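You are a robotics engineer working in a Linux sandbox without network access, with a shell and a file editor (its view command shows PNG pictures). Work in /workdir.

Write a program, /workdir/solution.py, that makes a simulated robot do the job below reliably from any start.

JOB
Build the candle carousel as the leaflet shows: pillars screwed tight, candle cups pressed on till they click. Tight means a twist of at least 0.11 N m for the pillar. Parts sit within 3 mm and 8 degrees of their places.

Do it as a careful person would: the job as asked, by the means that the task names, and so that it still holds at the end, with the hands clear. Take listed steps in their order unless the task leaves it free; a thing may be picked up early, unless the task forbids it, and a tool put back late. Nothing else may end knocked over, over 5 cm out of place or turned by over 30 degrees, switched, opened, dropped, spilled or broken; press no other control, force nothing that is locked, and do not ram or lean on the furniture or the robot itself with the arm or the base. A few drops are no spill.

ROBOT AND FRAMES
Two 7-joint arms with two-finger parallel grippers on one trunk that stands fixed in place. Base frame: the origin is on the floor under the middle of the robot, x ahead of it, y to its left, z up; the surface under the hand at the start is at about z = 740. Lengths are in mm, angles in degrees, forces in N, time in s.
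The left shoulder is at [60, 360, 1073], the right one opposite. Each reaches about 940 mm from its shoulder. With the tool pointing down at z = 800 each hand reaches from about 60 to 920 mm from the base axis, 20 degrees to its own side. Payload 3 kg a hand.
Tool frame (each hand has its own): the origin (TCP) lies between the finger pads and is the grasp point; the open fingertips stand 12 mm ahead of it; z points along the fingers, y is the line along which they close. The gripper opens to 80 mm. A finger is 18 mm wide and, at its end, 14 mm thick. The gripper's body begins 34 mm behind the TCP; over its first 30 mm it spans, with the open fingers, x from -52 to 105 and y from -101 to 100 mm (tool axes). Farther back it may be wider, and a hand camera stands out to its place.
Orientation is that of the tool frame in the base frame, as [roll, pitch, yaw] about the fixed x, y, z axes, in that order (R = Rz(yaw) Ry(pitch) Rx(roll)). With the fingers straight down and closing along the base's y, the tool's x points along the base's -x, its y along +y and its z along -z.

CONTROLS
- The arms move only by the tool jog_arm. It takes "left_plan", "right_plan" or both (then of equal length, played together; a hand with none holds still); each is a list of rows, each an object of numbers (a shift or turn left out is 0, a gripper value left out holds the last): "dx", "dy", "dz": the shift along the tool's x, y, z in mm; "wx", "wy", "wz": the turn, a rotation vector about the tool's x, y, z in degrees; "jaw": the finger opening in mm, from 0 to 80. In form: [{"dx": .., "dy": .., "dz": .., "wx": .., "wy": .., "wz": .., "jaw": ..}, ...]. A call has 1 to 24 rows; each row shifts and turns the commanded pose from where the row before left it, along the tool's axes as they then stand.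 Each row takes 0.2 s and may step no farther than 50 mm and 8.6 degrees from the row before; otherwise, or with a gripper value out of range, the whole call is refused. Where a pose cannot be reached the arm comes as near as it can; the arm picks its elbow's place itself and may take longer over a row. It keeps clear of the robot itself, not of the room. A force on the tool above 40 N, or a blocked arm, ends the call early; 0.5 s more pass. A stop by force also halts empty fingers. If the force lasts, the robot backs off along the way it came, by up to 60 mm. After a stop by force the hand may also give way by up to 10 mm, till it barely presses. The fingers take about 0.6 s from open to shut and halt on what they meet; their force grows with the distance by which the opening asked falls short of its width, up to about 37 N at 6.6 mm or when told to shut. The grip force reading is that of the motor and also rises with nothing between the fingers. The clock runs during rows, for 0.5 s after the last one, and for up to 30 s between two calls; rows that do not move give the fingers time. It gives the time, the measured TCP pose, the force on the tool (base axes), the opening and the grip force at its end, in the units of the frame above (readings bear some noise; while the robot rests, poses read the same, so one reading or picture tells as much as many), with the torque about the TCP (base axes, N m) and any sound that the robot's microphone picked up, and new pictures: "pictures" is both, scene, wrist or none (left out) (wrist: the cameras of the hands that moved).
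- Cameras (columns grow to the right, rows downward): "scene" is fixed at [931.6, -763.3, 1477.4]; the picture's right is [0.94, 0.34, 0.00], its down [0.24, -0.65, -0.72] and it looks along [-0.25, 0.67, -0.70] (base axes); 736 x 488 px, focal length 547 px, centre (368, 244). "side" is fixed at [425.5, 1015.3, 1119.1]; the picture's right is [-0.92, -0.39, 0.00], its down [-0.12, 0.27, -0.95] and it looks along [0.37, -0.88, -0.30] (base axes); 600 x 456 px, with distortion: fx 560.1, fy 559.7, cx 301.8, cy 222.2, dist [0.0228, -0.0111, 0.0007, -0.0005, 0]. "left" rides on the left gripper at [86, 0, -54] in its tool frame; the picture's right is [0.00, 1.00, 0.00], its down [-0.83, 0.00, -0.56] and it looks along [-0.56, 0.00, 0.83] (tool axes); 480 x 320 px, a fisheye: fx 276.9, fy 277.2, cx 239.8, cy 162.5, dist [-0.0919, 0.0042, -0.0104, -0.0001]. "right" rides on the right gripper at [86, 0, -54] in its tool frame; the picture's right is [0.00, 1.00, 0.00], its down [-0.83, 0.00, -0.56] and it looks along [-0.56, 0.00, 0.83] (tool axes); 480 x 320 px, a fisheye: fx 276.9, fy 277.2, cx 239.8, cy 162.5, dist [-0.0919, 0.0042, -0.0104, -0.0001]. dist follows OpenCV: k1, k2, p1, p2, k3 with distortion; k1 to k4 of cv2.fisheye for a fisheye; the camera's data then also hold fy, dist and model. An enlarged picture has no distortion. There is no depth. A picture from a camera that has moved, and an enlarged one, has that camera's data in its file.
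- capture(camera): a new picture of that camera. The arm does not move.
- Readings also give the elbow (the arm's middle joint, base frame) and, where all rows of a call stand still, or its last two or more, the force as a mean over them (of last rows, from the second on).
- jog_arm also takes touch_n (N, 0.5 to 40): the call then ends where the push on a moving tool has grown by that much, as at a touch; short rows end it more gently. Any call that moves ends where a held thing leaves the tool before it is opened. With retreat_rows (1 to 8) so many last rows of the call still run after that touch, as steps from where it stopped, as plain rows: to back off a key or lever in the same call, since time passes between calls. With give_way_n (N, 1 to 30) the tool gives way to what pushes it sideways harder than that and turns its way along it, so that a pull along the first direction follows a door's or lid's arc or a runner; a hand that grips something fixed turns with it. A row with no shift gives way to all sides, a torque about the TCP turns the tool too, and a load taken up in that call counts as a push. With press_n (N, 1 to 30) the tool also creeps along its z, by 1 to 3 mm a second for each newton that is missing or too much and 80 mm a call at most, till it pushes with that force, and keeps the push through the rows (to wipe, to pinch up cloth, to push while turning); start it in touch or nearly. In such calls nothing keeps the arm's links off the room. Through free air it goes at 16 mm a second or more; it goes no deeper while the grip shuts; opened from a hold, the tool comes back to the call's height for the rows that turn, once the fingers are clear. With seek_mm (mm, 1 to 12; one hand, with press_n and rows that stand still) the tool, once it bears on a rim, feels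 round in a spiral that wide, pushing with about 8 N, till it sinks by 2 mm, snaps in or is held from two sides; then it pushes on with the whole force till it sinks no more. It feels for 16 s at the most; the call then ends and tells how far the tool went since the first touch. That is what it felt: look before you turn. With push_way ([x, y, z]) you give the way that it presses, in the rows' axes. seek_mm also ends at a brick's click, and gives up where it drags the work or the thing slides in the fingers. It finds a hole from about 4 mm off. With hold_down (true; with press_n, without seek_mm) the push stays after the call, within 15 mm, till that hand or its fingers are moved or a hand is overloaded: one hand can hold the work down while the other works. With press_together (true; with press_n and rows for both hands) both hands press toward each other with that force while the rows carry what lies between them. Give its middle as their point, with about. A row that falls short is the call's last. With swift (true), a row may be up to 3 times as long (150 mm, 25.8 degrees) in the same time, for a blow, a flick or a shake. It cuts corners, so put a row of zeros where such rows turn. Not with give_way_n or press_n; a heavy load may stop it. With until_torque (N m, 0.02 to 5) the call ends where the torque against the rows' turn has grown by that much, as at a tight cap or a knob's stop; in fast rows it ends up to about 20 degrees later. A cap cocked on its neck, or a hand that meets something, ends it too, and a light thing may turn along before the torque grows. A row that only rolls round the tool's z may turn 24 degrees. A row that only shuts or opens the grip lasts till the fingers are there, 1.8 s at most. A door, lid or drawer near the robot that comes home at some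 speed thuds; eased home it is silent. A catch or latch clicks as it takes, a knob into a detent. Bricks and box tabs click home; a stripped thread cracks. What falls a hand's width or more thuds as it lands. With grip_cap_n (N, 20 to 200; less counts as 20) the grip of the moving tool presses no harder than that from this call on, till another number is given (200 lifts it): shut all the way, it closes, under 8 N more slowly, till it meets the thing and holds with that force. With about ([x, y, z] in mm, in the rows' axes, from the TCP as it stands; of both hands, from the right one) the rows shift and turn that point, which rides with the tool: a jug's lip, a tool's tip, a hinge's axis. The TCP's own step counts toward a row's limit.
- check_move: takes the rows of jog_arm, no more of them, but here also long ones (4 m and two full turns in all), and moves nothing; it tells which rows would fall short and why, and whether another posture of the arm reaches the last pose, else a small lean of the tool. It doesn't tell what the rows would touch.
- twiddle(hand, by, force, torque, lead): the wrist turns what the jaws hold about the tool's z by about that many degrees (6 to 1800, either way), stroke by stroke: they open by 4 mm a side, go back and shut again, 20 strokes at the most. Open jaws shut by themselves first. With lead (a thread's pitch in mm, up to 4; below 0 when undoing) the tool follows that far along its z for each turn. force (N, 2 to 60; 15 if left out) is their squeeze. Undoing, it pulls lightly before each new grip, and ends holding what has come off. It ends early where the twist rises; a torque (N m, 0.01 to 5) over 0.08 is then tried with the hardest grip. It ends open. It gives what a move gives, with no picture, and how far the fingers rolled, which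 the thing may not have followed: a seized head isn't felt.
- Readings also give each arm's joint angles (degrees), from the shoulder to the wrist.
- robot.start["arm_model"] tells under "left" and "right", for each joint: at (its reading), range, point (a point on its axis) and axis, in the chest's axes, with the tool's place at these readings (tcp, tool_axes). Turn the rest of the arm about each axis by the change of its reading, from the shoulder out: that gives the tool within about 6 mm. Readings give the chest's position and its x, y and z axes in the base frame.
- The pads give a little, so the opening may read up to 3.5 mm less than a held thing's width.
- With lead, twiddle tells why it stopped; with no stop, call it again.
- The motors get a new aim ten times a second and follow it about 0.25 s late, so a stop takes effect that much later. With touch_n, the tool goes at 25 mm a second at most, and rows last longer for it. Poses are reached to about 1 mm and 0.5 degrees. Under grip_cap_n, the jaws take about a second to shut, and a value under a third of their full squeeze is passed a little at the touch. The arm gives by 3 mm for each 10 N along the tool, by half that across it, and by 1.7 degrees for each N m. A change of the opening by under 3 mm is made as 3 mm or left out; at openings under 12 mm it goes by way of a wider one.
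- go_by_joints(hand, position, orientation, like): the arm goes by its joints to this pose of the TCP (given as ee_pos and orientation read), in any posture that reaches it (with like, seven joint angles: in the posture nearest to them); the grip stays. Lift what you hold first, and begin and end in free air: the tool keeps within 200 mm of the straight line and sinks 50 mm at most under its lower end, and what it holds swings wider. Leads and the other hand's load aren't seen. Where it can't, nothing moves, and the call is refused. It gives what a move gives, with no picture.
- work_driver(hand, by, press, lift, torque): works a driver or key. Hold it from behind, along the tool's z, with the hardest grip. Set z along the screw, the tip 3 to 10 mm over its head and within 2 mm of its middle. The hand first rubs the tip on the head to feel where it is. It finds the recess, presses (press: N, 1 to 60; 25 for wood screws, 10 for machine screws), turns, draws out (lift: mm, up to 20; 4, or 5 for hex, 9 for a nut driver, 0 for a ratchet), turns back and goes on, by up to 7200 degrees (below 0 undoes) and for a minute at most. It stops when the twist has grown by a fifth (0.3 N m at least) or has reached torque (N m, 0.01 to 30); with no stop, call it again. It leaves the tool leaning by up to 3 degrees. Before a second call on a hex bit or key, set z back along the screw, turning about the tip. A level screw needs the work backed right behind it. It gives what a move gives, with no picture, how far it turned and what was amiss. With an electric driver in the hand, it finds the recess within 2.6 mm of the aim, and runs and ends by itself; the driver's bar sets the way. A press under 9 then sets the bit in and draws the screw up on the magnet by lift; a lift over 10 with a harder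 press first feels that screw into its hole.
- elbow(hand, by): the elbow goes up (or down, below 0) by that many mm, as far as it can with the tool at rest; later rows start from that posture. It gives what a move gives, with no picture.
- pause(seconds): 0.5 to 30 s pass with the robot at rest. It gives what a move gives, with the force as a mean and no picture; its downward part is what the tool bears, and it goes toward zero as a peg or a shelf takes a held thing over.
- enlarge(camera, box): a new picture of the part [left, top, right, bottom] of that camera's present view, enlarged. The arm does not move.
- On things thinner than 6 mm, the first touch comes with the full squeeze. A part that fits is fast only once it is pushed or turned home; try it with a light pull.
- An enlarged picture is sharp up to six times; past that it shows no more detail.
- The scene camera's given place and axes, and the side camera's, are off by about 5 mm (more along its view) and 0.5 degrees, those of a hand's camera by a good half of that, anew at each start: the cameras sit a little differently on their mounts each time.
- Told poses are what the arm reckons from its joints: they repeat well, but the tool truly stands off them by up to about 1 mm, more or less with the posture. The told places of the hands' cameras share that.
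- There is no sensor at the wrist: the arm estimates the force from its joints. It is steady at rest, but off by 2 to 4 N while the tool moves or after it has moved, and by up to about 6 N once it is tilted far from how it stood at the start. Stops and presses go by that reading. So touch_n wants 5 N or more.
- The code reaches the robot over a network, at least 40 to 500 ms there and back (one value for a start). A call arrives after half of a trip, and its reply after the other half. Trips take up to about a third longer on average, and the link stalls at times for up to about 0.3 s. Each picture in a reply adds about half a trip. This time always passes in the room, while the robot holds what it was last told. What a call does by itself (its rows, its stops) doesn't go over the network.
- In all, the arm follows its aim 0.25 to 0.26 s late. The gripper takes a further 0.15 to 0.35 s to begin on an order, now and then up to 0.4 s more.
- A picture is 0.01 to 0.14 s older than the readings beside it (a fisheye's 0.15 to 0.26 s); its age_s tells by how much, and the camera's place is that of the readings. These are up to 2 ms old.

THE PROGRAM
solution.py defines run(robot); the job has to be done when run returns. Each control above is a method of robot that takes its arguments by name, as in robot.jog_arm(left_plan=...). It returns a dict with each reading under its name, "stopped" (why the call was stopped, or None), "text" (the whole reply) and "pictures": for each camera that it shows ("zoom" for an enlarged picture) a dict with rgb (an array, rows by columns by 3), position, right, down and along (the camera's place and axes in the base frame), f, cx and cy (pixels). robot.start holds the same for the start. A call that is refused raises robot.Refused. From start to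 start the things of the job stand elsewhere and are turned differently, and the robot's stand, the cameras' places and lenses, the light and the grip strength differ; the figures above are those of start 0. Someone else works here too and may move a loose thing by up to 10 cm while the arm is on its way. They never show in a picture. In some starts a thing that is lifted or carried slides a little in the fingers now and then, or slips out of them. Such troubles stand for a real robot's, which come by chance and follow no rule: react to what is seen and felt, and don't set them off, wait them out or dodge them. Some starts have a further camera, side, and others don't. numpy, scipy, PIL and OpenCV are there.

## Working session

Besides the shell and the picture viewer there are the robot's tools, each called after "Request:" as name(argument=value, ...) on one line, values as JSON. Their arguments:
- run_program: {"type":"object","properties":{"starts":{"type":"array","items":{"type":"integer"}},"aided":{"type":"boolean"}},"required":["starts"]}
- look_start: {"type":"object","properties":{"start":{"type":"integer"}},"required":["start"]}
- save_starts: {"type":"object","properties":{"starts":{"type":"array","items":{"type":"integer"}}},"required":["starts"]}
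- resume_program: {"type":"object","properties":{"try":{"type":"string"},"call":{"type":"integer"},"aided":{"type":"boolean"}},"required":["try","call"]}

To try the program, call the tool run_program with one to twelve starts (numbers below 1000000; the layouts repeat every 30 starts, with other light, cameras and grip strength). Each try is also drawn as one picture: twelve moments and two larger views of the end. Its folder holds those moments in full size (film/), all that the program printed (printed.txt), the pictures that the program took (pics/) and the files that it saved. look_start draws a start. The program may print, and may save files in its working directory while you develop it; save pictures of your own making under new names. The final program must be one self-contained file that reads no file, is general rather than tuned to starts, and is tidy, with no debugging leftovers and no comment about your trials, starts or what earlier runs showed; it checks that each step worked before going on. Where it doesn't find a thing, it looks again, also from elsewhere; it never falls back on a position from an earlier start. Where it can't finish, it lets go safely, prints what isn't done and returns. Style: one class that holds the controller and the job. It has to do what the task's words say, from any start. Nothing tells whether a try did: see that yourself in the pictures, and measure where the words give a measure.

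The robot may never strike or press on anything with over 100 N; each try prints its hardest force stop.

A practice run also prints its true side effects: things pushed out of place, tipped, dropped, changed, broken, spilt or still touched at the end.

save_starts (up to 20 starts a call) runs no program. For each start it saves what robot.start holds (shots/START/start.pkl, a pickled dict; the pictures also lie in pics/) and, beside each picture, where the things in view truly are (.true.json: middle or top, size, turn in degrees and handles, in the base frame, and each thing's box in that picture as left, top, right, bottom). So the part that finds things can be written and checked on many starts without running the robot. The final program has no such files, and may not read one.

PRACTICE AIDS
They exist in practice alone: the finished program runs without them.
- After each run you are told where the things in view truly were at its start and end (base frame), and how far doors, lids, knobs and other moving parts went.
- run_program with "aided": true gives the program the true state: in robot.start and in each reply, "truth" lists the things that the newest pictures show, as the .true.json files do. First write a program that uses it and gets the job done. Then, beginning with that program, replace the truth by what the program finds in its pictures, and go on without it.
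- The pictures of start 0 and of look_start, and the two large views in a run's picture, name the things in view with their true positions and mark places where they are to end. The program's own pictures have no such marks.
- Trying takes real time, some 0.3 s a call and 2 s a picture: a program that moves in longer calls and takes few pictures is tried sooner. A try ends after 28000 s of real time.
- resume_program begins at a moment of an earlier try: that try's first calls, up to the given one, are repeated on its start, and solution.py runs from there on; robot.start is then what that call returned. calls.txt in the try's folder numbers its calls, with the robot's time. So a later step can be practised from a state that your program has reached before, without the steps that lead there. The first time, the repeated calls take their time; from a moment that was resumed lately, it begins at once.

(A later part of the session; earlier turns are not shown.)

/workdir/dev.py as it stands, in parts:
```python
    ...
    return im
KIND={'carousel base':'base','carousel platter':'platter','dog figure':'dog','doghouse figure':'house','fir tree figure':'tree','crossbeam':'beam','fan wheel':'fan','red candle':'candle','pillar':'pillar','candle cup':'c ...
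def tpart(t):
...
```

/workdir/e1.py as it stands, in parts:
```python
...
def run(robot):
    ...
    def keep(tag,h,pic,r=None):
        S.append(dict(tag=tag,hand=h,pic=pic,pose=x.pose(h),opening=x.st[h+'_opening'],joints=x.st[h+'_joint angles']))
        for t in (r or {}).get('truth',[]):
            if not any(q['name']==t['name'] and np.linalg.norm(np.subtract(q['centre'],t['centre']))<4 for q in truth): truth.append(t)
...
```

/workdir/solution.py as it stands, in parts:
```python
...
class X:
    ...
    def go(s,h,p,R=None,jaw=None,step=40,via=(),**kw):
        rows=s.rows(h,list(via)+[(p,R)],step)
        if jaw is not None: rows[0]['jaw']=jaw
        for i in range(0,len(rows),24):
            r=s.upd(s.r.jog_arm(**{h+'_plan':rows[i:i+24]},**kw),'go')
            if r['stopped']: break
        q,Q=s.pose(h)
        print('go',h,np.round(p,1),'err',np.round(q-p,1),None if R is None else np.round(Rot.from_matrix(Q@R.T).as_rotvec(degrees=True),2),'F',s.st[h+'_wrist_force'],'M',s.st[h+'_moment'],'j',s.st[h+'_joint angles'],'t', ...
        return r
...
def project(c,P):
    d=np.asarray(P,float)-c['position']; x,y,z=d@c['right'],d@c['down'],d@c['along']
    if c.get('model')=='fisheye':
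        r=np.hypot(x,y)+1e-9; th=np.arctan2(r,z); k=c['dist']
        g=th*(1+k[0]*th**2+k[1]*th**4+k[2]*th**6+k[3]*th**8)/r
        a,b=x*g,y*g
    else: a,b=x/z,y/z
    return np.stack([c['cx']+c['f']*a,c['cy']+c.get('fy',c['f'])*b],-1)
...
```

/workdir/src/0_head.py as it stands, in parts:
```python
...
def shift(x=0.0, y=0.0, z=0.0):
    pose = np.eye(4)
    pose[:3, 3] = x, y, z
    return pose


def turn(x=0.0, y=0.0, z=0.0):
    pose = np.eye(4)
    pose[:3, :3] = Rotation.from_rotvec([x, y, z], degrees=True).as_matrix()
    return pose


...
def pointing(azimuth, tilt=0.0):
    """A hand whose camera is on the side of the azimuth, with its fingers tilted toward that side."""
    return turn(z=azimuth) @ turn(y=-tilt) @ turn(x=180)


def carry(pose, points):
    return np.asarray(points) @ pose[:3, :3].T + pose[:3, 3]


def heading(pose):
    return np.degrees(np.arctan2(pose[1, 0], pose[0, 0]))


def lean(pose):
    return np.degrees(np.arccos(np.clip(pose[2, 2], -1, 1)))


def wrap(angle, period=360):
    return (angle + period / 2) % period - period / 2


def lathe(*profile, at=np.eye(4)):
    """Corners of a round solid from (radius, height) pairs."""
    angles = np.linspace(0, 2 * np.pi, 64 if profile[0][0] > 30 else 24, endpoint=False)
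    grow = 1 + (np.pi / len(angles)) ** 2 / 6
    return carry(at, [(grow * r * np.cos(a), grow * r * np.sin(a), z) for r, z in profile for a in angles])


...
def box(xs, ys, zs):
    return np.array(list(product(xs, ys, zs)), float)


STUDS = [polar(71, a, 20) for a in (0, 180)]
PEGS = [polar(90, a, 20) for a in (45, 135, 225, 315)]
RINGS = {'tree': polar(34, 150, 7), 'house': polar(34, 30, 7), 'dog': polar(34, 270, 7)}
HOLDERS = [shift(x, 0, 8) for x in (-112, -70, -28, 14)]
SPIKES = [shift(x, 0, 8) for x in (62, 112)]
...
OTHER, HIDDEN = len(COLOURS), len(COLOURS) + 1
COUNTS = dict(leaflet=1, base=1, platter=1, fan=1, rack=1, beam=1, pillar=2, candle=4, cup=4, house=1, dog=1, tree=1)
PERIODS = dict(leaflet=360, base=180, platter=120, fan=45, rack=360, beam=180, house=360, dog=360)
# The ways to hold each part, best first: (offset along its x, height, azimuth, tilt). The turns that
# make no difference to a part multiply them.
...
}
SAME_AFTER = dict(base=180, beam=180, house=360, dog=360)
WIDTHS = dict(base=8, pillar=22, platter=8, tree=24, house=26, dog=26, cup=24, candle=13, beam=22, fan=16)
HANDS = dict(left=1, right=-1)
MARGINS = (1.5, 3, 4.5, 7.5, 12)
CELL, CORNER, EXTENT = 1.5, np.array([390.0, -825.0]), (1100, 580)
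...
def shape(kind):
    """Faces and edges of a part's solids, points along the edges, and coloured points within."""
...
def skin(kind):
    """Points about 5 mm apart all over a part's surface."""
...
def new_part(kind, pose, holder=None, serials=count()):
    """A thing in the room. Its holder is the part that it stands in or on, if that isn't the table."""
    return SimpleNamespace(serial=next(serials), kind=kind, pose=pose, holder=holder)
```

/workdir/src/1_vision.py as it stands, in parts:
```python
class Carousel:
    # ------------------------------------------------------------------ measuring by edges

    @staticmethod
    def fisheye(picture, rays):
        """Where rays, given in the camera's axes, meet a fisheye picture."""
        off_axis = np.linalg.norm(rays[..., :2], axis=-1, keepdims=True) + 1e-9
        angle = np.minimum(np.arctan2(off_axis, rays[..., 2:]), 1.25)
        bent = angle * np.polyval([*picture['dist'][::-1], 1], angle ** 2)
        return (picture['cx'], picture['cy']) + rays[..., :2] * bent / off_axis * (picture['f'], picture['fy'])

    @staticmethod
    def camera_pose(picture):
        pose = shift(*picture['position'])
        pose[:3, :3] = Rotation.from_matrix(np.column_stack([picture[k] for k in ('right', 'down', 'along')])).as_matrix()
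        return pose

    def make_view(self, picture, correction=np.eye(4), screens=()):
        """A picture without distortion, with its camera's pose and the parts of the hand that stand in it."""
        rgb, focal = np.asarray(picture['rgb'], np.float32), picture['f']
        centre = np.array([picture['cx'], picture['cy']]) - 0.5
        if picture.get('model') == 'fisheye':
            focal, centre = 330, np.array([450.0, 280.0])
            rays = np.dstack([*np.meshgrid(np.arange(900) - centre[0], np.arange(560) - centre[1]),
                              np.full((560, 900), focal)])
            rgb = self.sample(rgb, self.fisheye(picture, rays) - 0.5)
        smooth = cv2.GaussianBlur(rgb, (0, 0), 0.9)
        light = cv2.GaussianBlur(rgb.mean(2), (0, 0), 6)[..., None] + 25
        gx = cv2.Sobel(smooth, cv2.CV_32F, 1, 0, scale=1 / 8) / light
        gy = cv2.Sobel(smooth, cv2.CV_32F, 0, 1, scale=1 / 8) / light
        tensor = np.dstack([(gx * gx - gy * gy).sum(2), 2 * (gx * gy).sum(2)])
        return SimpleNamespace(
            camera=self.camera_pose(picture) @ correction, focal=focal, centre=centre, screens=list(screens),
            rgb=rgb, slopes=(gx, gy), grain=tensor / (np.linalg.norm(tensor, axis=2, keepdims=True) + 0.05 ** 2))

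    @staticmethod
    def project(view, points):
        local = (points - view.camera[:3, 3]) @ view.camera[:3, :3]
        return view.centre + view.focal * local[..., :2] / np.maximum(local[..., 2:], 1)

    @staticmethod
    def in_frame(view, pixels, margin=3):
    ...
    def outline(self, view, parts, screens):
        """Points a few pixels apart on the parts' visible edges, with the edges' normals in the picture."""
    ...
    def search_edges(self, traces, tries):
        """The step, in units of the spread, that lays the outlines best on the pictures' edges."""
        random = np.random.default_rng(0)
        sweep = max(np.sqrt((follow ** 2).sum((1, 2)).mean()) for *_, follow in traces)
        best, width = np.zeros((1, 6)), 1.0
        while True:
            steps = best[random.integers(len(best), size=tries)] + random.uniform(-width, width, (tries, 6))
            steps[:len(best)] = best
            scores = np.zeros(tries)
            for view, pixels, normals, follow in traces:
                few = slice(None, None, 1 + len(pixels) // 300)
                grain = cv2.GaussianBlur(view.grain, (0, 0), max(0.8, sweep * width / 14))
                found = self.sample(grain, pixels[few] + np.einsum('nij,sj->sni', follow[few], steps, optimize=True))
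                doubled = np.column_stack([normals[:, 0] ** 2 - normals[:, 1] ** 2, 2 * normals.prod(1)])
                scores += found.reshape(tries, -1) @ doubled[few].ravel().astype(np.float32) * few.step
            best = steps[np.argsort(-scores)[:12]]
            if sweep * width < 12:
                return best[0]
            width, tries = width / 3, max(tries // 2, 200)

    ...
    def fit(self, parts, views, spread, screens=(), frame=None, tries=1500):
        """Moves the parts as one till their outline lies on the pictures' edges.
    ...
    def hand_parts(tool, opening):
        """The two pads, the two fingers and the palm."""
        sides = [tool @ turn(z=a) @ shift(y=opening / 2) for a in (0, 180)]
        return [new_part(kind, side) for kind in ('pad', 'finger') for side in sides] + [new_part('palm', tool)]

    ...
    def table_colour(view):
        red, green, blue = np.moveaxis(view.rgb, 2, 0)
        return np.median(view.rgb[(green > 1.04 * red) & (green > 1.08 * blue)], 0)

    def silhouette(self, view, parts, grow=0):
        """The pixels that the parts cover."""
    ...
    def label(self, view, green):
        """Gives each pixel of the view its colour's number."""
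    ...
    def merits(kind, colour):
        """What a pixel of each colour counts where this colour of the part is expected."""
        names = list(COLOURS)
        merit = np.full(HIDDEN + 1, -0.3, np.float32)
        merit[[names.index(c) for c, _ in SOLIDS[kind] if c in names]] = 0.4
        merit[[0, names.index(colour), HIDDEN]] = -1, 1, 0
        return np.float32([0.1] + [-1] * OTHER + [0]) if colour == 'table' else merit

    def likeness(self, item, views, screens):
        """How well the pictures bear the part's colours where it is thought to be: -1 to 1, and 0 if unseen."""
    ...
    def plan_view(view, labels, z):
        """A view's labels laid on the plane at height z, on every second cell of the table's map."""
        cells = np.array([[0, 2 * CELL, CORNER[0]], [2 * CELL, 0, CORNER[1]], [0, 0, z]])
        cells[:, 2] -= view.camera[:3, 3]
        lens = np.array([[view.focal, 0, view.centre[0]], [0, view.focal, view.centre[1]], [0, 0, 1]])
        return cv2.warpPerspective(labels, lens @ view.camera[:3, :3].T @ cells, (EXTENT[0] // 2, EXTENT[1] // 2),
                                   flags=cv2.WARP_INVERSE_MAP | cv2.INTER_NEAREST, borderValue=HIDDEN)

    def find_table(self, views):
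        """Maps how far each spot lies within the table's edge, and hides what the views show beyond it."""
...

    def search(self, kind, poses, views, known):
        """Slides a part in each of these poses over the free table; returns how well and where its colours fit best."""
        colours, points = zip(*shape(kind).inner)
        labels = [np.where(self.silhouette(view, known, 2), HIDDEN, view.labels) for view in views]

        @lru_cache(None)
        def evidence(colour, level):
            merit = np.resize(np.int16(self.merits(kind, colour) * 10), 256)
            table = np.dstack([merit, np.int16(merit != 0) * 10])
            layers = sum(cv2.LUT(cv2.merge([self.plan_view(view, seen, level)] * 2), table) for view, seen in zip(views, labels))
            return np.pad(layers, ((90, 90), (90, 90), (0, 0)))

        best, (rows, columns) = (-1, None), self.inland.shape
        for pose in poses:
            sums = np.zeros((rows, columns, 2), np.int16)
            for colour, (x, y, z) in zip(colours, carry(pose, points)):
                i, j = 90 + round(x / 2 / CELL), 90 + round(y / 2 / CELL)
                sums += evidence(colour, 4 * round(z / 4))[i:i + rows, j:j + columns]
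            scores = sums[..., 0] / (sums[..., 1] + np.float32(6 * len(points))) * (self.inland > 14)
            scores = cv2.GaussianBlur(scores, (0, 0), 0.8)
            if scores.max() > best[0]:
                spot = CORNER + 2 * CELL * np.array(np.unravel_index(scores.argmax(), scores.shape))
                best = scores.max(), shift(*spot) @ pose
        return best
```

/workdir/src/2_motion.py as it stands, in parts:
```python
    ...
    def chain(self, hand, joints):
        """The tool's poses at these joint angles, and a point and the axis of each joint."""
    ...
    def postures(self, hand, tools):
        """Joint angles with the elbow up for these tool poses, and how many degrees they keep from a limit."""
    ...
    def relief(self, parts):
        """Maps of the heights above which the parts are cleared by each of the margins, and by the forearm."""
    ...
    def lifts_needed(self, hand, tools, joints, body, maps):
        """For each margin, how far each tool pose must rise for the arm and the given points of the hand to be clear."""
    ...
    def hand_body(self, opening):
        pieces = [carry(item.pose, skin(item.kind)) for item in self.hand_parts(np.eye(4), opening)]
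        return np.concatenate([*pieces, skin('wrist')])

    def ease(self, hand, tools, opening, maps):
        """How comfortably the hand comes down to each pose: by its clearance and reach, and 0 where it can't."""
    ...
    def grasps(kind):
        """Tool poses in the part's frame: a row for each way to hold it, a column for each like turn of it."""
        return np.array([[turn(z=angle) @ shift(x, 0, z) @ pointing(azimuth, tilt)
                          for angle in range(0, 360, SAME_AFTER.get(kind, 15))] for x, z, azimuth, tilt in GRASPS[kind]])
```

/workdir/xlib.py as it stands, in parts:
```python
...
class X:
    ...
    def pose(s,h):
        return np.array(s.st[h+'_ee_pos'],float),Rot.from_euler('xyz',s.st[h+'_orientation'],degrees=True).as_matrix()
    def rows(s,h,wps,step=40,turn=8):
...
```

```bash
cd /workdir && python3 - <<'E'
s=open('src/0_head.py').read()
a=s.index("# The ways to hold"); b=s.index("SAME_AFTER =")
s=s[:a]+'''# The ways to hold each part: (offset along its x, height, azimuth, tilt). SAME_AFTER gives the turn that makes
# no difference to a part that isn't round.
GRASPS = {
    'base': [(0, 39, 0, t) for t in (0, -10, -20)],
    'pillar': [(0, 121, 0, t) for t in (0, -10, -20)],
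    'platter': [(0, 158, 0, t) for t in (0, -10, -20)],
    'tree': [(0, 24, 0, t) for t in (0, -15, -30, -36, 15, 30)],
    'house': [(0, 25, a, t) for t in (0, -15, -30, -36, 15, 30) for a in range(0, 360, 90)],
    'dog': [(0, 25, a, t) for t in (0, -15, -30, -36, 15, 30) for a in range(0, 360, 90)],
    'cup': [(0, 26, 0, t) for t in (0, -10, -20, -30, 15, 30)],
    'candle': [(0, 54, 0, t) for t in (0, -10, -20, -30, 15, 30)],
    'beam': [(x, 14.5, 0, 0) for x in (-36, 36)],
    'fan': [(0, 44, 0, t) for t in (0, -10, -20)],
}
'''+s[b:]
s=s.replace("SAME_AFTER = dict(base=180, beam=180, house=360, dog=360)","SAME_AFTER = dict(beam=180, house=360, dog=360)\nDEPTHS = dict(pillar=12, platter=19, tree=6, house=6, dog=6, cup=8, candle=18, beam=49, fan=20)")
s=s.replace("COUNTS = dict(leaflet=1, base=1, platter=1, fan=1, rack=1, beam=1, pillar=2, candle=4, cup=4, house=1, dog=1, tree=1)\nPERIODS = dict(leaflet=360, base=180, platter=120, fan=45, rack=360, beam=180, house=360, dog=360)",
"""KINDS = ('leaflet', 'base', 'platter', 'fan', 'rack', 'beam', 'cup', 'cup', 'cup', 'cup', 'tree', 'house', 'dog')
# The turns at which a part is looked for, and the turn after which its outline repeats.
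TURNS = dict(leaflet=range(-42, 43, 6), fan=range(0, 45, 5), rack=range(0, 360, 5), beam=range(0, 180, 6),
             house=(0, 60, 120), dog=range(0, 360, 60))
PERIODS = dict(base=180, platter=120, fan=45, house=360, dog=360)""")
open('src/0_head.py','w').write(s)
s=open('src/1_vision.py').read()
s=s.replace('''class Carousel:
''','''class Carousel:
    """The controller and the job. A step that goes wrong raises RuntimeError, and is tried again after a new look."""

    def __init__(self, robot):
        self.robot, self.reading = robot, dict(robot.start)
        self.arms, self.chest = robot.start['arm_model'], shift(*robot.start['chest position'])
        self.lenses = {hand: robot.start['pictures'][hand] for hand in HANDS}
        self.aims = {hand: self.tool(hand) for hand in HANDS}
        self.mounts = {hand: np.linalg.inv(self.tool(hand)) @ self.camera_pose(self.lenses[hand]) for hand in HANDS}
        self.corrections = {hand: np.eye(4) for hand in HANDS}
        self.greens = {}
        self.table, self.inland = 740, None
        self.held, self.grasp, self.active = None, None, None
        self.parts = [new_part(kind, shift(x=-1000)) for kind in KINDS]
        rack = self.the('rack')
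        self.parts += [new_part(kind, rack.pose @ slot, rack)
                       for kind, slots in (('pillar', SPIKES), ('candle', HOLDERS)) for slot in slots]

    def the(self, kind):
        return next(item for item in self.parts if item.kind == kind)

    def stack(self, item):
        """The part and all that stands on it."""
        return [item] + [upper for other in self.parts if other.holder is item for upper in self.stack(other)]

    def besides(self, *items):
        return [item for item in self.parts if item not in items]

    def put_at(self, item, pose):
        change = pose @ np.linalg.inv(item.pose)
        for other in self.stack(item):
            other.pose = change @ other.pose

''')
a=s.index("    def search(self")
s=s[:a]+'''    def search(self, stack, poses, views, known):
        """Slides a stack in each of these poses over the free table; returns how well and where its colours fit best."""
        marks = [(item.kind, colour, carry(np.linalg.inv(stack[0].pose) @ item.pose, point))
                 for item in stack for colour, point in shape(item.kind).inner][::1 + len(stack) // 2]
        labels = [np.where(self.silhouette(view, known, 2), HIDDEN, view.labels) for view in views]

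        @lru_cache(None)
        def evidence(kind, colour, level):
            merit = np.resize(np.int16(self.merits(kind, colour) * 10), 256)
            table = np.dstack([merit, np.int16(merit != 0) * 10])
            layers = sum(cv2.LUT(cv2.merge([self.plan_view(view, seen, level)] * 2), table)
                         for view, seen in zip(views, labels))
            return np.pad(layers, ((100, 100), (100, 100), (0, 0)))

        best, (rows, columns) = (-1, None), self.inland.shape
        for pose in poses:
            sums = np.zeros((rows, columns, 2), np.int16)
            for kind, colour, point in marks:
                x, y, z = carry(pose, point)
                i, j = 100 + round(x / 2 / CELL), 100 + round(y / 2 / CELL)
                sums += evidence(kind, colour, 4 * round(z / 4))[i:i + rows, j:j + columns]
            scores = sums[..., 0] / (sums[..., 1] + np.float32(6 * len(marks))) * (self.inland > 14)
            scores = cv2.GaussianBlur(scores, (0, 0), 0.8)
            if scores.max() > best[0]:
                spot = CORNER + 2 * CELL * np.array(np.unravel_index(scores.argmax(), scores.shape))
                best = scores.max(), shift(*spot) @ pose
        return best
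'''
open('src/1_vision.py','w').write(s)
E
cat > src/3_move.py <<'E'

    # ------------------------------------------------------------------ moving

    def tool(self, hand):
        pose = shift(*self.reading[hand + '_ee_pos'])
        pose[:3, :3] = Rotation.from_euler('xyz', self.reading[hand + '_orientation'], degrees=True).as_matrix()
        return pose

    def jog(self, hand, rows, **options):
        """Plays rows, and returns why they were stopped, or None."""
        for first in range(0, len(rows), 24):
            self.reading.update(self.robot.jog_arm(**{hand + '_plan': rows[first:first + 24]}, **options))
            if self.reading['stopped']:
                break
        off = np.linalg.inv(self.aims[hand]) @ self.tool(hand)
        if self.reading['stopped'] or 'press_n' in options or np.linalg.norm(off[:3, 3]) > 4:
            self.aims[hand] = self.tool(hand)
        if self.held and hand == self.active:
            self.put_at(self.held, self.tool(hand) @ np.linalg.inv(self.grasp))
        return self.reading['stopped']

    def move(self, hand, poses, pace=45, **options):
        """Goes straight from pose to pose, by `pace` mm a row at most."""
        rows = []
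        for pose in poses:
            change = np.linalg.inv(self.aims[hand]) @ pose
            way, spin = change[:3, 3], Rotation.from_matrix(change[:3, :3]).as_rotvec(degrees=True)
            number = int(max(np.linalg.norm(way) / pace, np.linalg.norm(spin) / 8)) + 1
            for k in range(number):
                step = np.r_[way @ turn(*spin * k / number)[:3, :3], spin] / number
                rows.append(dict(zip(('dx', 'dy', 'dz', 'wx', 'wy', 'wz'), step.tolist())))
            self.aims[hand] = pose
        return self.jog(hand, rows, **options)

    def glide(self, hand, poses, pace=45, **options):
        """A move through free air, which ends at rest on its last pose."""
        for way in (poses, poses[-1:]):
            if self.move(hand, [*way, poses[-1], poses[-1]], pace, **options):
                raise RuntimeError(f'the {hand} hand was stopped on its way: {self.reading["stopped"]}')
            if np.linalg.norm((self.tool(hand) - poses[-1])[:3, 3]) < 2:
                return
        raise RuntimeError(f'the {hand} hand does not reach its goal')

    def jaws(self, hand, opening, **options):
        self.jog(hand, [{'jaw': opening}], **options)
        return self.reading[hand + '_opening']

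    def headroom(self, hand, tools, joints, margin):
        """How far each tool pose must rise for the hand and its load to clear all else."""
        body, load = self.hand_body(self.reading[hand + '_opening']), []
        if self.held and hand == self.active:
            load = self.stack(self.held)
            body = np.concatenate([body, *(carry(np.linalg.inv(self.tool(hand)) @ item.pose, skin(item.kind)) for item in load)])
        return self.lifts_needed(hand, tools, joints, body, self.relief(self.besides(*load)))[MARGINS.index(margin)]

    def travel(self, hand, goal, least=0.0, margin=7.5):
        """Goes over everything to the lowest clear pose that lies at least so high above the goal."""
        ends = self.postures(hand, goal[None])[0]
        goal = shift(z=max(least, self.headroom(hand, goal[None], ends, margin)[0])) @ goal
        now, end = np.array(self.reading[hand + '_joint angles']), self.postures(hand, goal[None])[0][0]
        joints = np.linspace(now, end, 2 + int((abs(end - now) / (3, 3, 5, 4, 6, 6, 6.5)).max()))
        path = self.chain(hand, joints)[0]
        path[0], path[-1] = self.aims[hand], goal
        path[:, 2, 3] = (path[:, 2, 3] + np.maximum(self.headroom(hand, path, joints, MARGINS[-1]) + 8, 0)).max()
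        self.glide(hand, [path[0], *path, path[-1], goal])

    def lookout(self, hand, straight_down):
        side = HANDS[hand]
        return shift(720, 330 * side, 1050) @ pointing(0, 34) if straight_down else shift(620, 330 * side, 1100) @ pointing(180)

    def park(self, hand):
        self.travel(hand, shift(450, 540 * HANDS[hand], 1080) @ pointing(90 * HANDS[hand]))

    def use(self, hand):
        """Gives one hand the table to itself."""
        for other in HANDS:
            if other != hand and self.active in (None, other):
                self.park(other)
        self.active = hand

    def press(self, hand, force, rows, **options):
        """Presses straight down while the rows run."""
        down = (-self.tool(hand)[2, :3]).tolist()
        return self.jog(hand, rows, press_n=force, push_way=down, **options)

    # ------------------------------------------------------------------ looking

    def view_from(self, hand, picture):
        fingers = self.hand_parts(self.tool(hand), self.reading[hand + '_opening'])
        return self.make_view(picture, self.corrections[hand], fingers)

    def wide_view(self, hand):
        view = self.view_from(hand, self.robot.capture(camera=hand)['pictures'][hand])
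        if hand not in self.greens:
            self.greens[hand] = self.table_colour(view)
        return self.label(view, self.greens[hand])

    def close_view(self, hand, points):
        """An enlarged picture round these points."""
        lens = self.lenses[hand]
        pixels = self.fisheye(lens, carry(np.linalg.inv(self.tool(hand) @ self.mounts[hand]), points))
        half = np.clip(np.ptp(pixels, axis=0).max() / 2 + 12, 40, 158)
        middle = np.clip((pixels.min(0) + pixels.max(0)) / 2, half, np.array(lens['rgb'].shape[1::-1]) - half)
        frame = [round(edge) for edge in (*(middle - half), *(middle + half))]
        return self.view_from(hand, self.robot.enlarge(camera=hand, box=frame)['pictures']['zoom'])

    def calibrate(self, hand):
        """Finds how the hand's camera truly sits, from where it sees the open pads."""
        self.jaws(hand, 80)
        views = [self.close_view(hand, carry(self.tool(hand), box((-4, 16), (side * 36, side * 56), (-12, 8))))
                 for side in (-1, 1)]
        fingers, camera = views[0].screens, views[0].camera
        for view in views:
            view.screens = []
        before = fingers[0].pose
        if self.fit(fingers[:2], views, (6, 6, 11, 0, 0, 0.6), fingers[2:], camera) > 0.2:
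            self.corrections[hand] = np.linalg.inv(camera) @ before @ np.linalg.inv(fingers[0].pose) @ camera

    def measure(self, item, views, spread, frame=None, turns=(0,)):
        """Fits a part to the views, from the best of these turns, and takes along what stands on it."""
        trials = [new_part(item.kind, item.pose @ turn(z=angle)) for angle in turns]
        supports = [self.fit([trial], views, spread, self.besides(item), frame, 1500 // len(turns) + 200) for trial in trials]
        if max(supports) > 0.06:
            self.put_at(item, trials[np.argmax(supports)].pose)
        return max(supports)

    def orient(self, item, views):
        """Finds which way a part is turned."""
        self.measure(item, views, (5, 5, 0, 0, 0, 10), turns=range(0, PERIODS[item.kind], 15))
        return self.measure(item, views, (2, 2, 0, 0, 0, 8))

    def seen(self, item, views):
        return self.likeness(item, views, self.besides(item))

    def glance(self, hand):
        """A wide view, in which every part has to stand where it is thought to."""
        view = self.wide_view(hand)
        for item in self.besides(self.held):
            if self.seen(item, [view]) < -0.2:
                raise RuntimeError(f'the {item.kind} is no longer where it was')
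        return view

    def survey(self):
        """Looks over the table from four places, and finds whatever is not where it was."""
        views = []
        for straight_down, hand in product((False, True), sorted(HANDS, key=lambda hand: hand != self.active)):
            self.travel(hand, self.lookout(hand, straight_down))
            if hand not in self.greens:
                self.calibrate(hand)
            views.append(self.wide_view(hand))
        self.active = None
        self.find_table(views)
        loose = [item for item in self.parts if not item.holder]
        lost = [item for item in loose if self.seen(item, views) < 0.25]
        for item in loose:
            if item in lost:
                self.find(item, views, self.besides(*(other for missing in lost for other in self.stack(missing))))
                lost.remove(item)
            else:
                self.measure(item, views, (6, 6, 0, 0, 0, 4))
        for item in self.parts:
            if item.holder and self.seen(item, views) < -0.05:
                item.holder = None
                self.find(item, views, self.besides(*self.stack(item)))

    def find(self, item, views, known):
        stack = self.stack(item)
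        turns = TURNS.get(item.kind, range(0, 360, 6) if len(stack) > 1 else (0,))
        score, pose = self.search(stack, [shift(z=self.table) @ turn(z=angle) for angle in turns], views, known)
        if score < 0.15:
            raise RuntimeError(f'the {item.kind} is not to be seen')
        self.put_at(item, pose)
        self.measure(item, views, (25, 25, 0, 0, 0, 5) if item.kind == 'leaflet' else (7, 7, 0, 0, 0, 4))
        if item.kind in PERIODS and len(stack) == 1:
            hand = 'left' if item.pose[1, 3] > 0 else 'right'
            self.orient(item, [self.close_view(hand, carry(item.pose, shape(item.kind).corners))])
E
cat > src/4_job.py <<'E'

    # ------------------------------------------------------------------ choosing

    def eases(self, item, pose, maps):
        """For each hand, way to hold the part and like turn of it: how easily it is held at this pose."""
        return np.array([self.ease(hand, pose @ self.grasps(item.kind), WIDTHS[item.kind] + 9, maps) for hand in HANDS])

    def pair(self, item, take, leave):
        """The best hold that suits both ends: its score, hand and grasp, and the like turn that the part ends with."""
        ends = np.array([take.max(2), leave.max(2)])
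        tilts = np.array([abs(way[3]) + max(way[3], 0) for way in GRASPS[item.kind]])
        scores = np.where(ends.min(0) > 2.5, 4 + np.minimum(ends.min(0), 7) + 0.1 * ends.sum(0) - 0.08 * tilts, 0)
        hand, way = np.unravel_index(scores.argmax(), scores.shape)
        grasp, other = (self.grasps(item.kind)[way, end[hand, way].argmax()] for end in (take, leave))
        return SimpleNamespace(score=scores.max(), hand=list(HANDS)[hand], grasp=grasp, turn=other @ np.linalg.inv(grasp))

    def plan(self, item, goal, without=()):
        maps = self.relief(self.besides(item, *without))
        return self.pair(item, self.eases(item, item.pose, maps), self.eases(item, goal, maps))

    def free_spots(self, item):
        """Places on the table to set a part down on, the roomiest near it first."""
        base = self.the('base')
        taken = self.relief(self.besides(item))[0] > self.table + 3
        room = cv2.distanceTransform(np.uint8(~taken), cv2.DIST_L2, 5)[::2, ::2] * CELL
        spots = CORNER + 2 * CELL * np.moveaxis(np.indices(room.shape), 0, -1)
        distance = lambda point: np.linalg.norm(spots - point, axis=2)
        for centre in (base.pose[:2, 3], self.site[:2, 3]):
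            room = np.minimum(room, distance(centre) - 175)
        room = np.minimum(room, self.inland + 10) - np.linalg.norm(shape(item.kind).corners[:, :2], axis=1).max()
        stretch = np.minimum(*(distance((60, 360 * side)) for side in HANDS.values()))
        scores = np.minimum(room, 75) - 0.06 * distance(item.pose[:2, 3]) - 0.4 * np.maximum(stretch - 650, 0)
        scores[room < 25] = -np.inf
        for _ in range(4):
            spot = spots.reshape(-1, 2)[scores.argmax()]
            if np.isfinite(scores.max()):
                yield shift(*spot, self.table)
            scores[distance(spot) < 90] = -np.inf

    def set_aside(self, item, goal=None):
        """Puts a part down on a free spot; if a goal is given, so that it can be taken from there to the goal."""
        maps = self.relief(self.besides(item))
        take, options = self.eases(item, item.pose, maps), []
        leave = take if goal is None else self.eases(item, goal, maps)
        for spot in self.free_spots(item):
            for angle in range(0, SAME_AFTER.get(item.kind, 15), 30):
                between = self.eases(item, spot @ turn(z=angle), maps)
                first, second = self.pair(item, take, between), self.pair(item, between, between if goal is None else leave)
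                options.append((min(first.score, second.score) + 0.1 * first.score, first, spot @ turn(z=angle), second))
            _, first, pose, second = max(options, key=lambda option: option[0])
            if min(first.score, second.score) > 0:
                self.pick(item, first)
                self.set_down(pose @ first.turn)
                return True
        return False

    def make_way(self, item, goal):
        """Sets aside the loose part that keeps the hand from this one or from its goal."""
        gap = lambda other: min(np.linalg.norm((other.pose - pose)[:2, 3]) for pose in (item.pose, goal))
        loose = sorted((other for other in self.besides(item, self.the('base')) if self.is_loose(other)), key=gap)
        for number in (1, 2):
            for pose in (item.pose, goal):
                if self.eases(item, pose, self.relief(self.besides(item))).max() <= 2.5:
                    for first in range(5):
                        blockers = loose[first:first + number]
                        if self.eases(item, pose, self.relief(self.besides(item, *blockers))).max() > 2.5:
                            return any(self.set_aside(blocker) for blocker in blockers)
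        return False

    def is_loose(self, item):
        return item.kind in GRASPS and item not in self.stack(self.the('base'))

    # ------------------------------------------------------------------ handling

    def inspect(self, item):
        """Looks at a figure from two sides, to tell its front from its back."""
        tools = np.array([shift(*item.pose[:3, 3] + (0, 0, 150)) @ pointing(angle, -15) for angle in range(0, 360, 15)])
        maps = self.relief(self.parts)
        eases = np.array([self.ease(hand, tools, 60, maps) for hand in HANDS])
        both = np.minimum(eases, np.roll(eases, -5, 1))
        k, first = np.unravel_index(both.argmax(), both.shape)
        hand, views = list(HANDS)[k], []
        self.use(hand)
        for tool in tools[[first, (first + 5) % len(tools)]]:
            self.travel(hand, tool)
            self.measure(item, [self.glance(hand)], (6, 6, 0, 0, 0, 10))
            views.append(self.close_view(hand, carry(item.pose, shape(item.kind).corners)))
        if self.orient(item, views) < 0.15:
            raise RuntimeError(f'the {item.kind} does not look as it should')

    def pick(self, item, plan):
        hand, width = plan.hand, WIDTHS[item.kind]
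        self.use(hand)
        self.jaws(hand, width + 9)
        self.travel(hand, item.pose @ plan.grasp, 55)
        view = self.glance(hand)
        if self.measure(item, [view], (7, 7, 0, 0, 0, 0 if item.kind in ROUND else 5)) < 0.1 or self.seen(item, [view]) < 0.1:
            raise RuntimeError(f'the {item.kind} is not where it was')
        tool = item.pose @ plan.grasp
        self.glide(hand, [shift(z=(self.aims[hand] - tool)[2, 3]) @ tool, tool], 8, touch_n=9)
        if not 0.45 * width < self.jaws(hand, 0) < width + 2:
            raise RuntimeError(f'the fingers missed the {item.kind}')
        self.held, item.holder = item, None
        self.grasp = np.linalg.inv(item.pose) @ self.tool(hand)
        self.measure_held([self.close_view(hand, carry(item.pose, shape(item.kind).corners))])

    def measure_held(self, views):
        """Finds how the part sits in the fingers."""
        item, tool = self.held, self.tool(self.active)
        if self.reading[self.active + '_opening'] < 0.45 * WIDTHS[item.kind]:
            raise RuntimeError(f'the {item.kind} has slipped out of the fingers')
        frame = shift(*tool[:3, 3]) @ turn(z=heading(tool))
        support = self.measure(item, views, (3, 2, 0, 0, 0, 0 if item.kind in ROUND else 5), frame)
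        self.grasp = np.linalg.inv(item.pose) @ tool
        return support

    def lift(self, height):
        self.glide(self.active, [shift(z=height) @ self.aims[self.active]], 6)

    def touch_down(self, goal):
        """Lowers the held part till it bears; returns how far above the goal it has stopped."""
        tool = goal @ self.grasp
        if not self.move(self.active, [shift(z=5) @ tool], 2.5, touch_n=6):
            self.move(self.active, [shift(z=-3) @ tool], 1, touch_n=6)
        return (self.held.pose - goal)[2, 3]

    def release(self, holder=None):
        item, hand = self.held, self.active
        self.held, item.holder = None, holder
        self.jaws(hand, WIDTHS[item.kind] + 9)
        self.lift(45)

    def set_down(self, pose):
        item, hand = self.held, self.active
        self.lift(20)
        self.travel(hand, pose @ self.grasp, 25)
        self.measure_held([self.glance(hand)])
        self.touch_down(pose)
        self.put_at(item, shift(z=(pose - item.pose)[2, 3]) @ item.pose)
        self.release()

    def slide(self, item, goal, rise):
        """Carries the base, or turns the platter, along a low and straight way."""
        holder, angle, way = item.holder, wrap(heading(goal) - heading(item.pose)), (goal - item.pose)[:3, 3]
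        shares = np.linspace(0, 1, 3 + int(abs(angle) / 14))
        path = np.array([shift(*way * share) @ item.pose @ turn(z=angle * share) for share in shares])
        maps = self.relief(self.besides(item))
        eases = np.min([self.eases(item, pose, maps) for pose in path], 0)
        plan = self.pair(item, eases, eases)
        if plan.score <= 0:
            return False
        self.pick(item, plan)
        self.glide(plan.hand, shift(z=rise) @ path @ self.grasp, 15)
        if rise:
            self.touch_down(goal)
        self.put_at(item, shift(z=(goal - item.pose)[2, 3]) @ item.pose)
        self.release(holder)
        self.measure(item, [self.glance(plan.hand)], (4, 4, 0, 0, 0, 8))
        return True

    def fetch(self, items, holder, seat):
        """Takes up the handiest of these parts so that it can go to the seat; returns the seat, with its like turn."""
        for _ in range(4):
            goal = holder.pose @ seat
            plan, item = max(((self.plan(item, goal), item) for item in items), key=lambda option: option[0].score)
            if plan.score > 0:
                self.pick(item, plan)
                return seat @ plan.turn
            if not any(self.set_aside(item, goal) for item in items) and not any(self.make_way(item, goal) for item in items):
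                break
        raise RuntimeError(f'no way was found to bring the {items[0].kind} to its place')

    def insert(self, holder, seat):
        """Sets the held part into or onto its seat."""
        item, hand, depth = self.held, self.active, DEPTHS[self.held.kind]
        base = self.the('base')
        self.lift(25)
        self.travel(hand, holder.pose @ seat @ self.grasp, depth + 35)
        view = self.glance(hand)
        self.measure(base, [view], (5, 5, 0, 0, 0, 2))
        self.measure_held([view])
        for attempt in range(3):
            self.glide(hand, [shift(z=depth + 22) @ holder.pose @ seat @ self.grasp], 8, touch_n=9)
            ends = [carry(pose, lathe((14, 0), (14, 14))) for pose in (holder.pose @ seat, item.pose)]
            view = self.close_view(hand, np.concatenate(ends))
            self.measure(holder, [view], (2.5, 2.5, 0, 0, 0, 0.5), holder.pose @ seat)
            self.measure_held([view])
            goal = holder.pose @ seat
            self.glide(hand, [shift(z=depth + 4) @ goal @ self.grasp], 8)
            if self.touch_down(goal) < depth / 2:
                return
            self.press(hand, 8, [{}] * 3, seek_mm=4)
            if self.touch_down(shift(*(item.pose - goal)[:2, 3]) @ goal) < depth / 2:
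                return
            self.lift(depth + 5)
        raise RuntimeError(f'the {item.kind} does not go into its place')

    # ------------------------------------------------------------------ the job

    def draw_base_near(self):
        """Clears a site within easy reach of both hands and brings the base there, its studs in line with the right arm."""
        base = self.the('base')

        def in_the_way(site):
            line = np.linspace(base.pose[:2, 3], site[:2, 3], 12)
            found = []
            for item in self.besides(base):
                points = carry(item.pose, np.concatenate(shape(item.kind).dots)[::5])
                gaps = np.linalg.norm(points[:, None, :2] - line, axis=2)
                if gaps[:, 2:].min() < 116 or (gaps[:, -1] < np.interp(points[:, 2] - self.table, (30, 45, 140, 165), (122, 135, 150, 190))).any():
                    found.append(item)
            return found

        def trouble(site):
            weights = [100 if item.holder or item.kind not in GRASPS else 1 + shape(item.kind).radius / 80 for item in in_the_way(site)]
            return sum(weights) + np.hypot(site[0, 3] - 660, (site[1, 3] + 30) / 2) / 40

        self.site = min((shift(x, y, self.table) for x in range(648, 700, 12) for y in range(-110, 50, 10)), key=trouble)
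        for item in in_the_way(self.site):
            if item.kind in GRASPS and not item.holder and not self.set_aside(item):
                raise RuntimeError(f'the {item.kind} cannot be cleared away')
        line = np.degrees(np.arctan2(self.site[1, 3] + 360, self.site[0, 3] - 60)) - 5
        self.put_at(base, base.pose @ turn(z=180 * (abs(wrap(line - heading(base.pose))) > 90)))
        if not self.slide(base, self.site @ turn(z=line), 4):
            raise RuntimeError('the base cannot be reached')

    def screw(self, pillar, place):
        """Turns a pillar down on its stud, stroke by stroke, till it has twice stopped the wrist."""
        hand, turned, stops = self.active, 0, 0
        self.held, pillar.holder = None, self.the('base')
        tools = np.array([shift(*pillar.pose[:3, 3] + (0, 0, 121)) @ pointing(angle) for angle in range(0, 360, 10)])
        rolls = self.postures(hand, tools)[0][:, 6]
        start = tools[np.argmin(abs(rolls - (-45 + 120 * HANDS[hand])))]
        for _ in range(9):
            self.jaws(hand, 32)
            joints = np.linspace(self.reading[hand + '_joint angles'], self.postures(hand, start[None])[0][0], 6)
            path = self.chain(hand, joints)[0]
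            path[:, :3, 3] = start[:3, 3] - (0, 0, min(turned / 360, 3))
            self.glide(hand, [*path[1:-1], shift(z=path[-1, 2, 3] - start[2, 3]) @ start])
            if self.jaws(hand, 0) < 14:
                raise RuntimeError('the fingers missed the pillar')
            self.press(hand, 8, [{}] * 2)
            before = heading(self.tool(hand))
            stopped = self.press(hand, 8, [{'wz': 10}] * 23, until_torque=0.2)
            stroke = (before - heading(self.tool(hand)) + 10) % 360 - 10
            turned += stroke
            stops = stops + 1 if stopped and (stroke < 40 or not stops) else 0
            if stops == 2:
                break
        self.held = pillar
        self.release(self.the('base'))
        self.put_at(pillar, place)
        if stops < 2:
            raise RuntimeError('a pillar does not come tight')

    def mount(self, kind, holder, seat):
        """Brings a part of this kind to its seat and fixes it there."""
        items = [item for item in self.parts if item.kind == kind and self.is_loose(item)]
        if kind in ('house', 'dog'):
            self.inspect(items[0])
        if kind in RINGS:
            self.present_ring(items[0], holder, seat)
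        seat = self.fetch(items, holder, seat)
        item, hand = self.held, self.active
        self.insert(holder, seat)
        if kind == 'pillar':
            self.screw(item, holder.pose @ seat)
        else:
            if kind == 'cup':
                self.press(hand, 28, [{}] * 12)
            self.release(holder)
            self.put_at(item, holder.pose @ seat)
        self.glance(hand)

    def present_ring(self, item, platter, seat):
        """Turns the platter so that the hand gets to a ring between the pillars."""
        now, options = platter.pose, []
        for angle in range(-180, 180, 10):
            self.put_at(platter, now @ turn(z=angle))
            side = wrap(heading(np.linalg.inv(self.the('base').pose) @ platter.pose) + np.degrees(np.arctan2(seat[1, 3], seat[0, 3])), 180)
            if abs(side) > 55:
                maps = self.relief(self.besides(item))
                take, leave = (self.eases(item, pose, maps) for pose in (item.pose, platter.pose @ seat))
                options.append((self.pair(item, leave, leave).score + 0.2 * self.pair(item, take, leave).score, angle))
        self.put_at(platter, now)
        scores, angles = np.array(options).T
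        angle = angles[np.argmax(scores + 0.3 * np.convolve(scores, (1, 0, 1), 'same'))]
        if angle and not self.slide(platter, now @ turn(z=angle), 0):
            raise RuntimeError('the platter cannot be turned')

    def seats(self):
        """The leaflet's steps, in its order."""
        base, platter = self.the('base'), self.the('platter')
        cups = [item for item in self.stack(base) if item.kind == 'cup']
        return [*(('pillar', base, seat) for seat in STUDS), ('platter', base, shift(z=24)),
                *((kind, platter, seat) for kind, seat in RINGS.items()), *(('cup', base, seat) for seat in PEGS),
                *(('candle', cup, shift(z=12)) for cup in cups), ('beam', base, shift(z=145)), ('fan', platter, shift(z=152))]

    def empty_seats(self):
        return [(kind, holder, seat) for kind, holder, seat in self.seats()
                if not any(item.kind == kind and item.holder is holder
                           and np.linalg.norm((item.pose - holder.pose @ seat)[:3, 3]) < 20 for item in self.parts)]

    def build(self):
        self.site = self.the('base').pose
        self.survey()
        self.draw_base_near()
        while self.empty_seats():
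            self.mount(*self.empty_seats()[0])
        for hand in HANDS:
            self.park(hand)
E
sed -i 's/^SAME_AFTER = .*/&\nROUND = ("pillar", "candle", "cup", "tree")/' src/0_head.py; sed -i "s/(\"pillar\", \"candle\", \"cup\", \"tree\")/('pillar', 'candle', 'cup', 'tree')/" src/0_head.py; python3 -c "import dev"
```

```text
(no output)
```

```bash
cd /workdir && cat > src/9_dev.py <<'E'


import pickle, time, traceback, base64, zlib
KIND={'carousel base':'base','carousel platter':'platter','dog figure':'dog','doghouse figure':'house','fir tree figure':'tree','crossbeam':'beam','fan wheel':'fan','red candle':'candle','pillar':'pillar','candle cup':'cup'}
class Proxy:
    def __init__(s,r,n): s.r=r; s.n=n; s.start=r.start; s.Refused=r.Refused; s.truth=r.start.get('truth',[]); s.last=None
    def __getattr__(s,name):
        f=getattr(s.r,name)
        def g(**kw):
            s.n+=1; r=f(**kw); s.last=r
            if r.get('truth') and name=='capture': s.truth=r['truth']
            if name=='jog_arm':
                h='left' if 'left_plan' in kw else 'right'; o={k:v for k,v in kw.items() if 'plan' not in k and k!='push_way'}
                extra=[l for l in r['text'].split('\n') if any(w in l for w in('sound','click','heard','since','thud','crack','left the','slid','short'))]
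                if r['stopped'] or 'press_n' in kw or extra: print('   #%d'%s.n,h,o,r[h+'_ee_pos'],'F',r[h+'_wrist_force'],'Mz',r[h+'_moment'][2],'w',r[h+'_opening'],(r['stopped'] or '')[:110].replace('stopped in ','').replace('the force on the tool changed by as much as was asked; the commanded pose now lies on','touch'),extra)
            return r
        return g
def fmt(T): return '(%.1f %.1f %.1f | %.1f l%.1f)'%(*T[:3,3],heading(T),lean(T))
class Dev(Carousel):
    log=[]; states={}
    def say(s,*a): print('#%d t%.0f'%(s.robot.n,s.reading['time_s']),*a)
    def view_from(s,hand,pic):
        v=super().view_from(hand,pic); v.tag=dict(call=s.robot.n,hand=hand,tool=s.tool(hand),opening=s.reading[hand+'_opening'],corr=s.corrections[hand],zoom=pic.get('model')!='fisheye'); return v
    def measure(s,item,views,spread,*a,**k):
        before=item.pose; snap=[(p.serial,p.kind,p.pose,p.holder and p.holder.serial) for p in s.parts]
        q=super().measure(item,views,spread,*a,**k)
        s.log.append(dict(views=[v.tag for v in views],parts=snap,item=item.serial,held=s.held and s.held.serial,after=item.pose,q=q,spread=spread,truth=s.robot.truth))
        T=[t for t in s.robot.truth if KIND.get(t['name'])==item.kind]; e=''
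        if T and item is not s.held:
            t=min(T,key=lambda t:np.hypot(*(t['centre'][:2]-item.pose[:2,3]))); d=(item.pose@shift(2*(item.kind=='dog')))[:2,3]-t['centre'][:2]
            if np.hypot(*d)<30: e='err %.1f %.1f'%tuple(d)+(' yaw %.1f'%wrap(heading(item.pose)-t['yaw'],PERIODS.get(item.kind,180)) if item.kind not in ROUND else '')
        s.say('  fit',item.kind,'held' if item is s.held else '','Z' if views[0].tag['zoom'] else 'W','q%.2f'%q,fmt(item.pose),'d',np.round((item.pose-before)[:3,3],1),e)
        try:
            v=views[-1]; im=(255*(v.rgb/255.)**.7).astype(np.uint8); P,n=s.outline(v,[item],s.besides(item)); uv=s.project(v,P)
            for u,w in uv: im[int(round(w)),int(round(u))]=(0,255,255)
            if not v.tag['zoom'] and len(uv): a0=np.maximum(uv.min(0)-25,0).astype(int);b0=(uv.max(0)+25).astype(int); im=im[a0[1]:b0[1],a0[0]:b0[0]]
            cv2.imwrite('ov_%03d_%s%d.jpg'%(v.tag['call'],item.kind,item.serial),im[...,::-1],[1,90])
        except Exception as x: print(x)
        return q
    def pick(s,item,plan):
        t=item.pose@plan.grasp; s.say('PICK',item.kind,plan.hand,'score %.1f az %.0f tilt %.0f'%(plan.score,heading(t),np.degrees(np.arcsin(t[2,0]))),fmt(item.pose)); super().pick(item,plan); s.say('  opening',s.reading[plan.hand+'_opening'],'joints',s.reading[plan.hand+'_joint angles'])
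    def touch_down(s,goal):
        r=super().touch_down(goal); t=s.tool(s.active); s.say('  touch %.1f'%r,'off',np.round((s.held.pose-goal)[:2,3],1),'az %.0f'%heading(t),'joints',s.reading[s.active+'_joint angles']); return r
    def snapshot(s,what):
        d={k:v for k,v in s.__dict__.items() if k not in('robot','reading')}
        d['lenses']={h:dict(l,rgb=np.zeros(l['rgb'].shape,np.uint8)) for h,l in s.lenses.items()}
        s.states[s.robot.n]=zlib.compress(pickle.dumps(d)); s.say('=====',what,'cpu %.0f'%time.process_time())
    def mount(s,kind,*a): s.snapshot(kind); return super().mount(kind,*a)
    def draw_base_near(s): s.snapshot('base'); return super().draw_base_near()
def run(robot):
    if STATE:
        c=Dev.__new__(Dev); c.__dict__.update(pickle.loads(zlib.decompress(base64.b64decode(STATE)))); c.robot=Proxy(robot,CALL); c.reading=dict(robot.start)
    else: c=Dev(Proxy(robot,0))
    try: main(c)
    except Exception: print(traceback.format_exc()[-900:])
    c.snapshot('end'); pickle.dump(dict(log=c.log,states=c.states),open('log.pkl','wb'))
    print(' '*TAIL)
E
cat > mk.py <<'E'
import sys,glob,pickle,base64
# mk.py main.py [try call] 
src=''.join(open(f).read() for f in sorted(glob.glob('/workdir/src/[0-8]_*.py')))+open('/workdir/src/9_dev.py').read()
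st,call='',0
if len(sys.argv)>3:
    call=int(sys.argv[3]); st=base64.b64encode(pickle.load(open(f'/workdir/runs/{sys.argv[2]}/log.pkl','rb'))['states'][call]).decode()
open('/workdir/solution.py','w').write(src+f'STATE,CALL,TAIL={st!r},{call},2500\n'+open(sys.argv[1]).read())
E
cat > m_survey.py <<'E'
def main(c):
    c.survey()
E
python3 mk.py m_survey.py; python3 -c "import solution"
```

```text
(no output)
```

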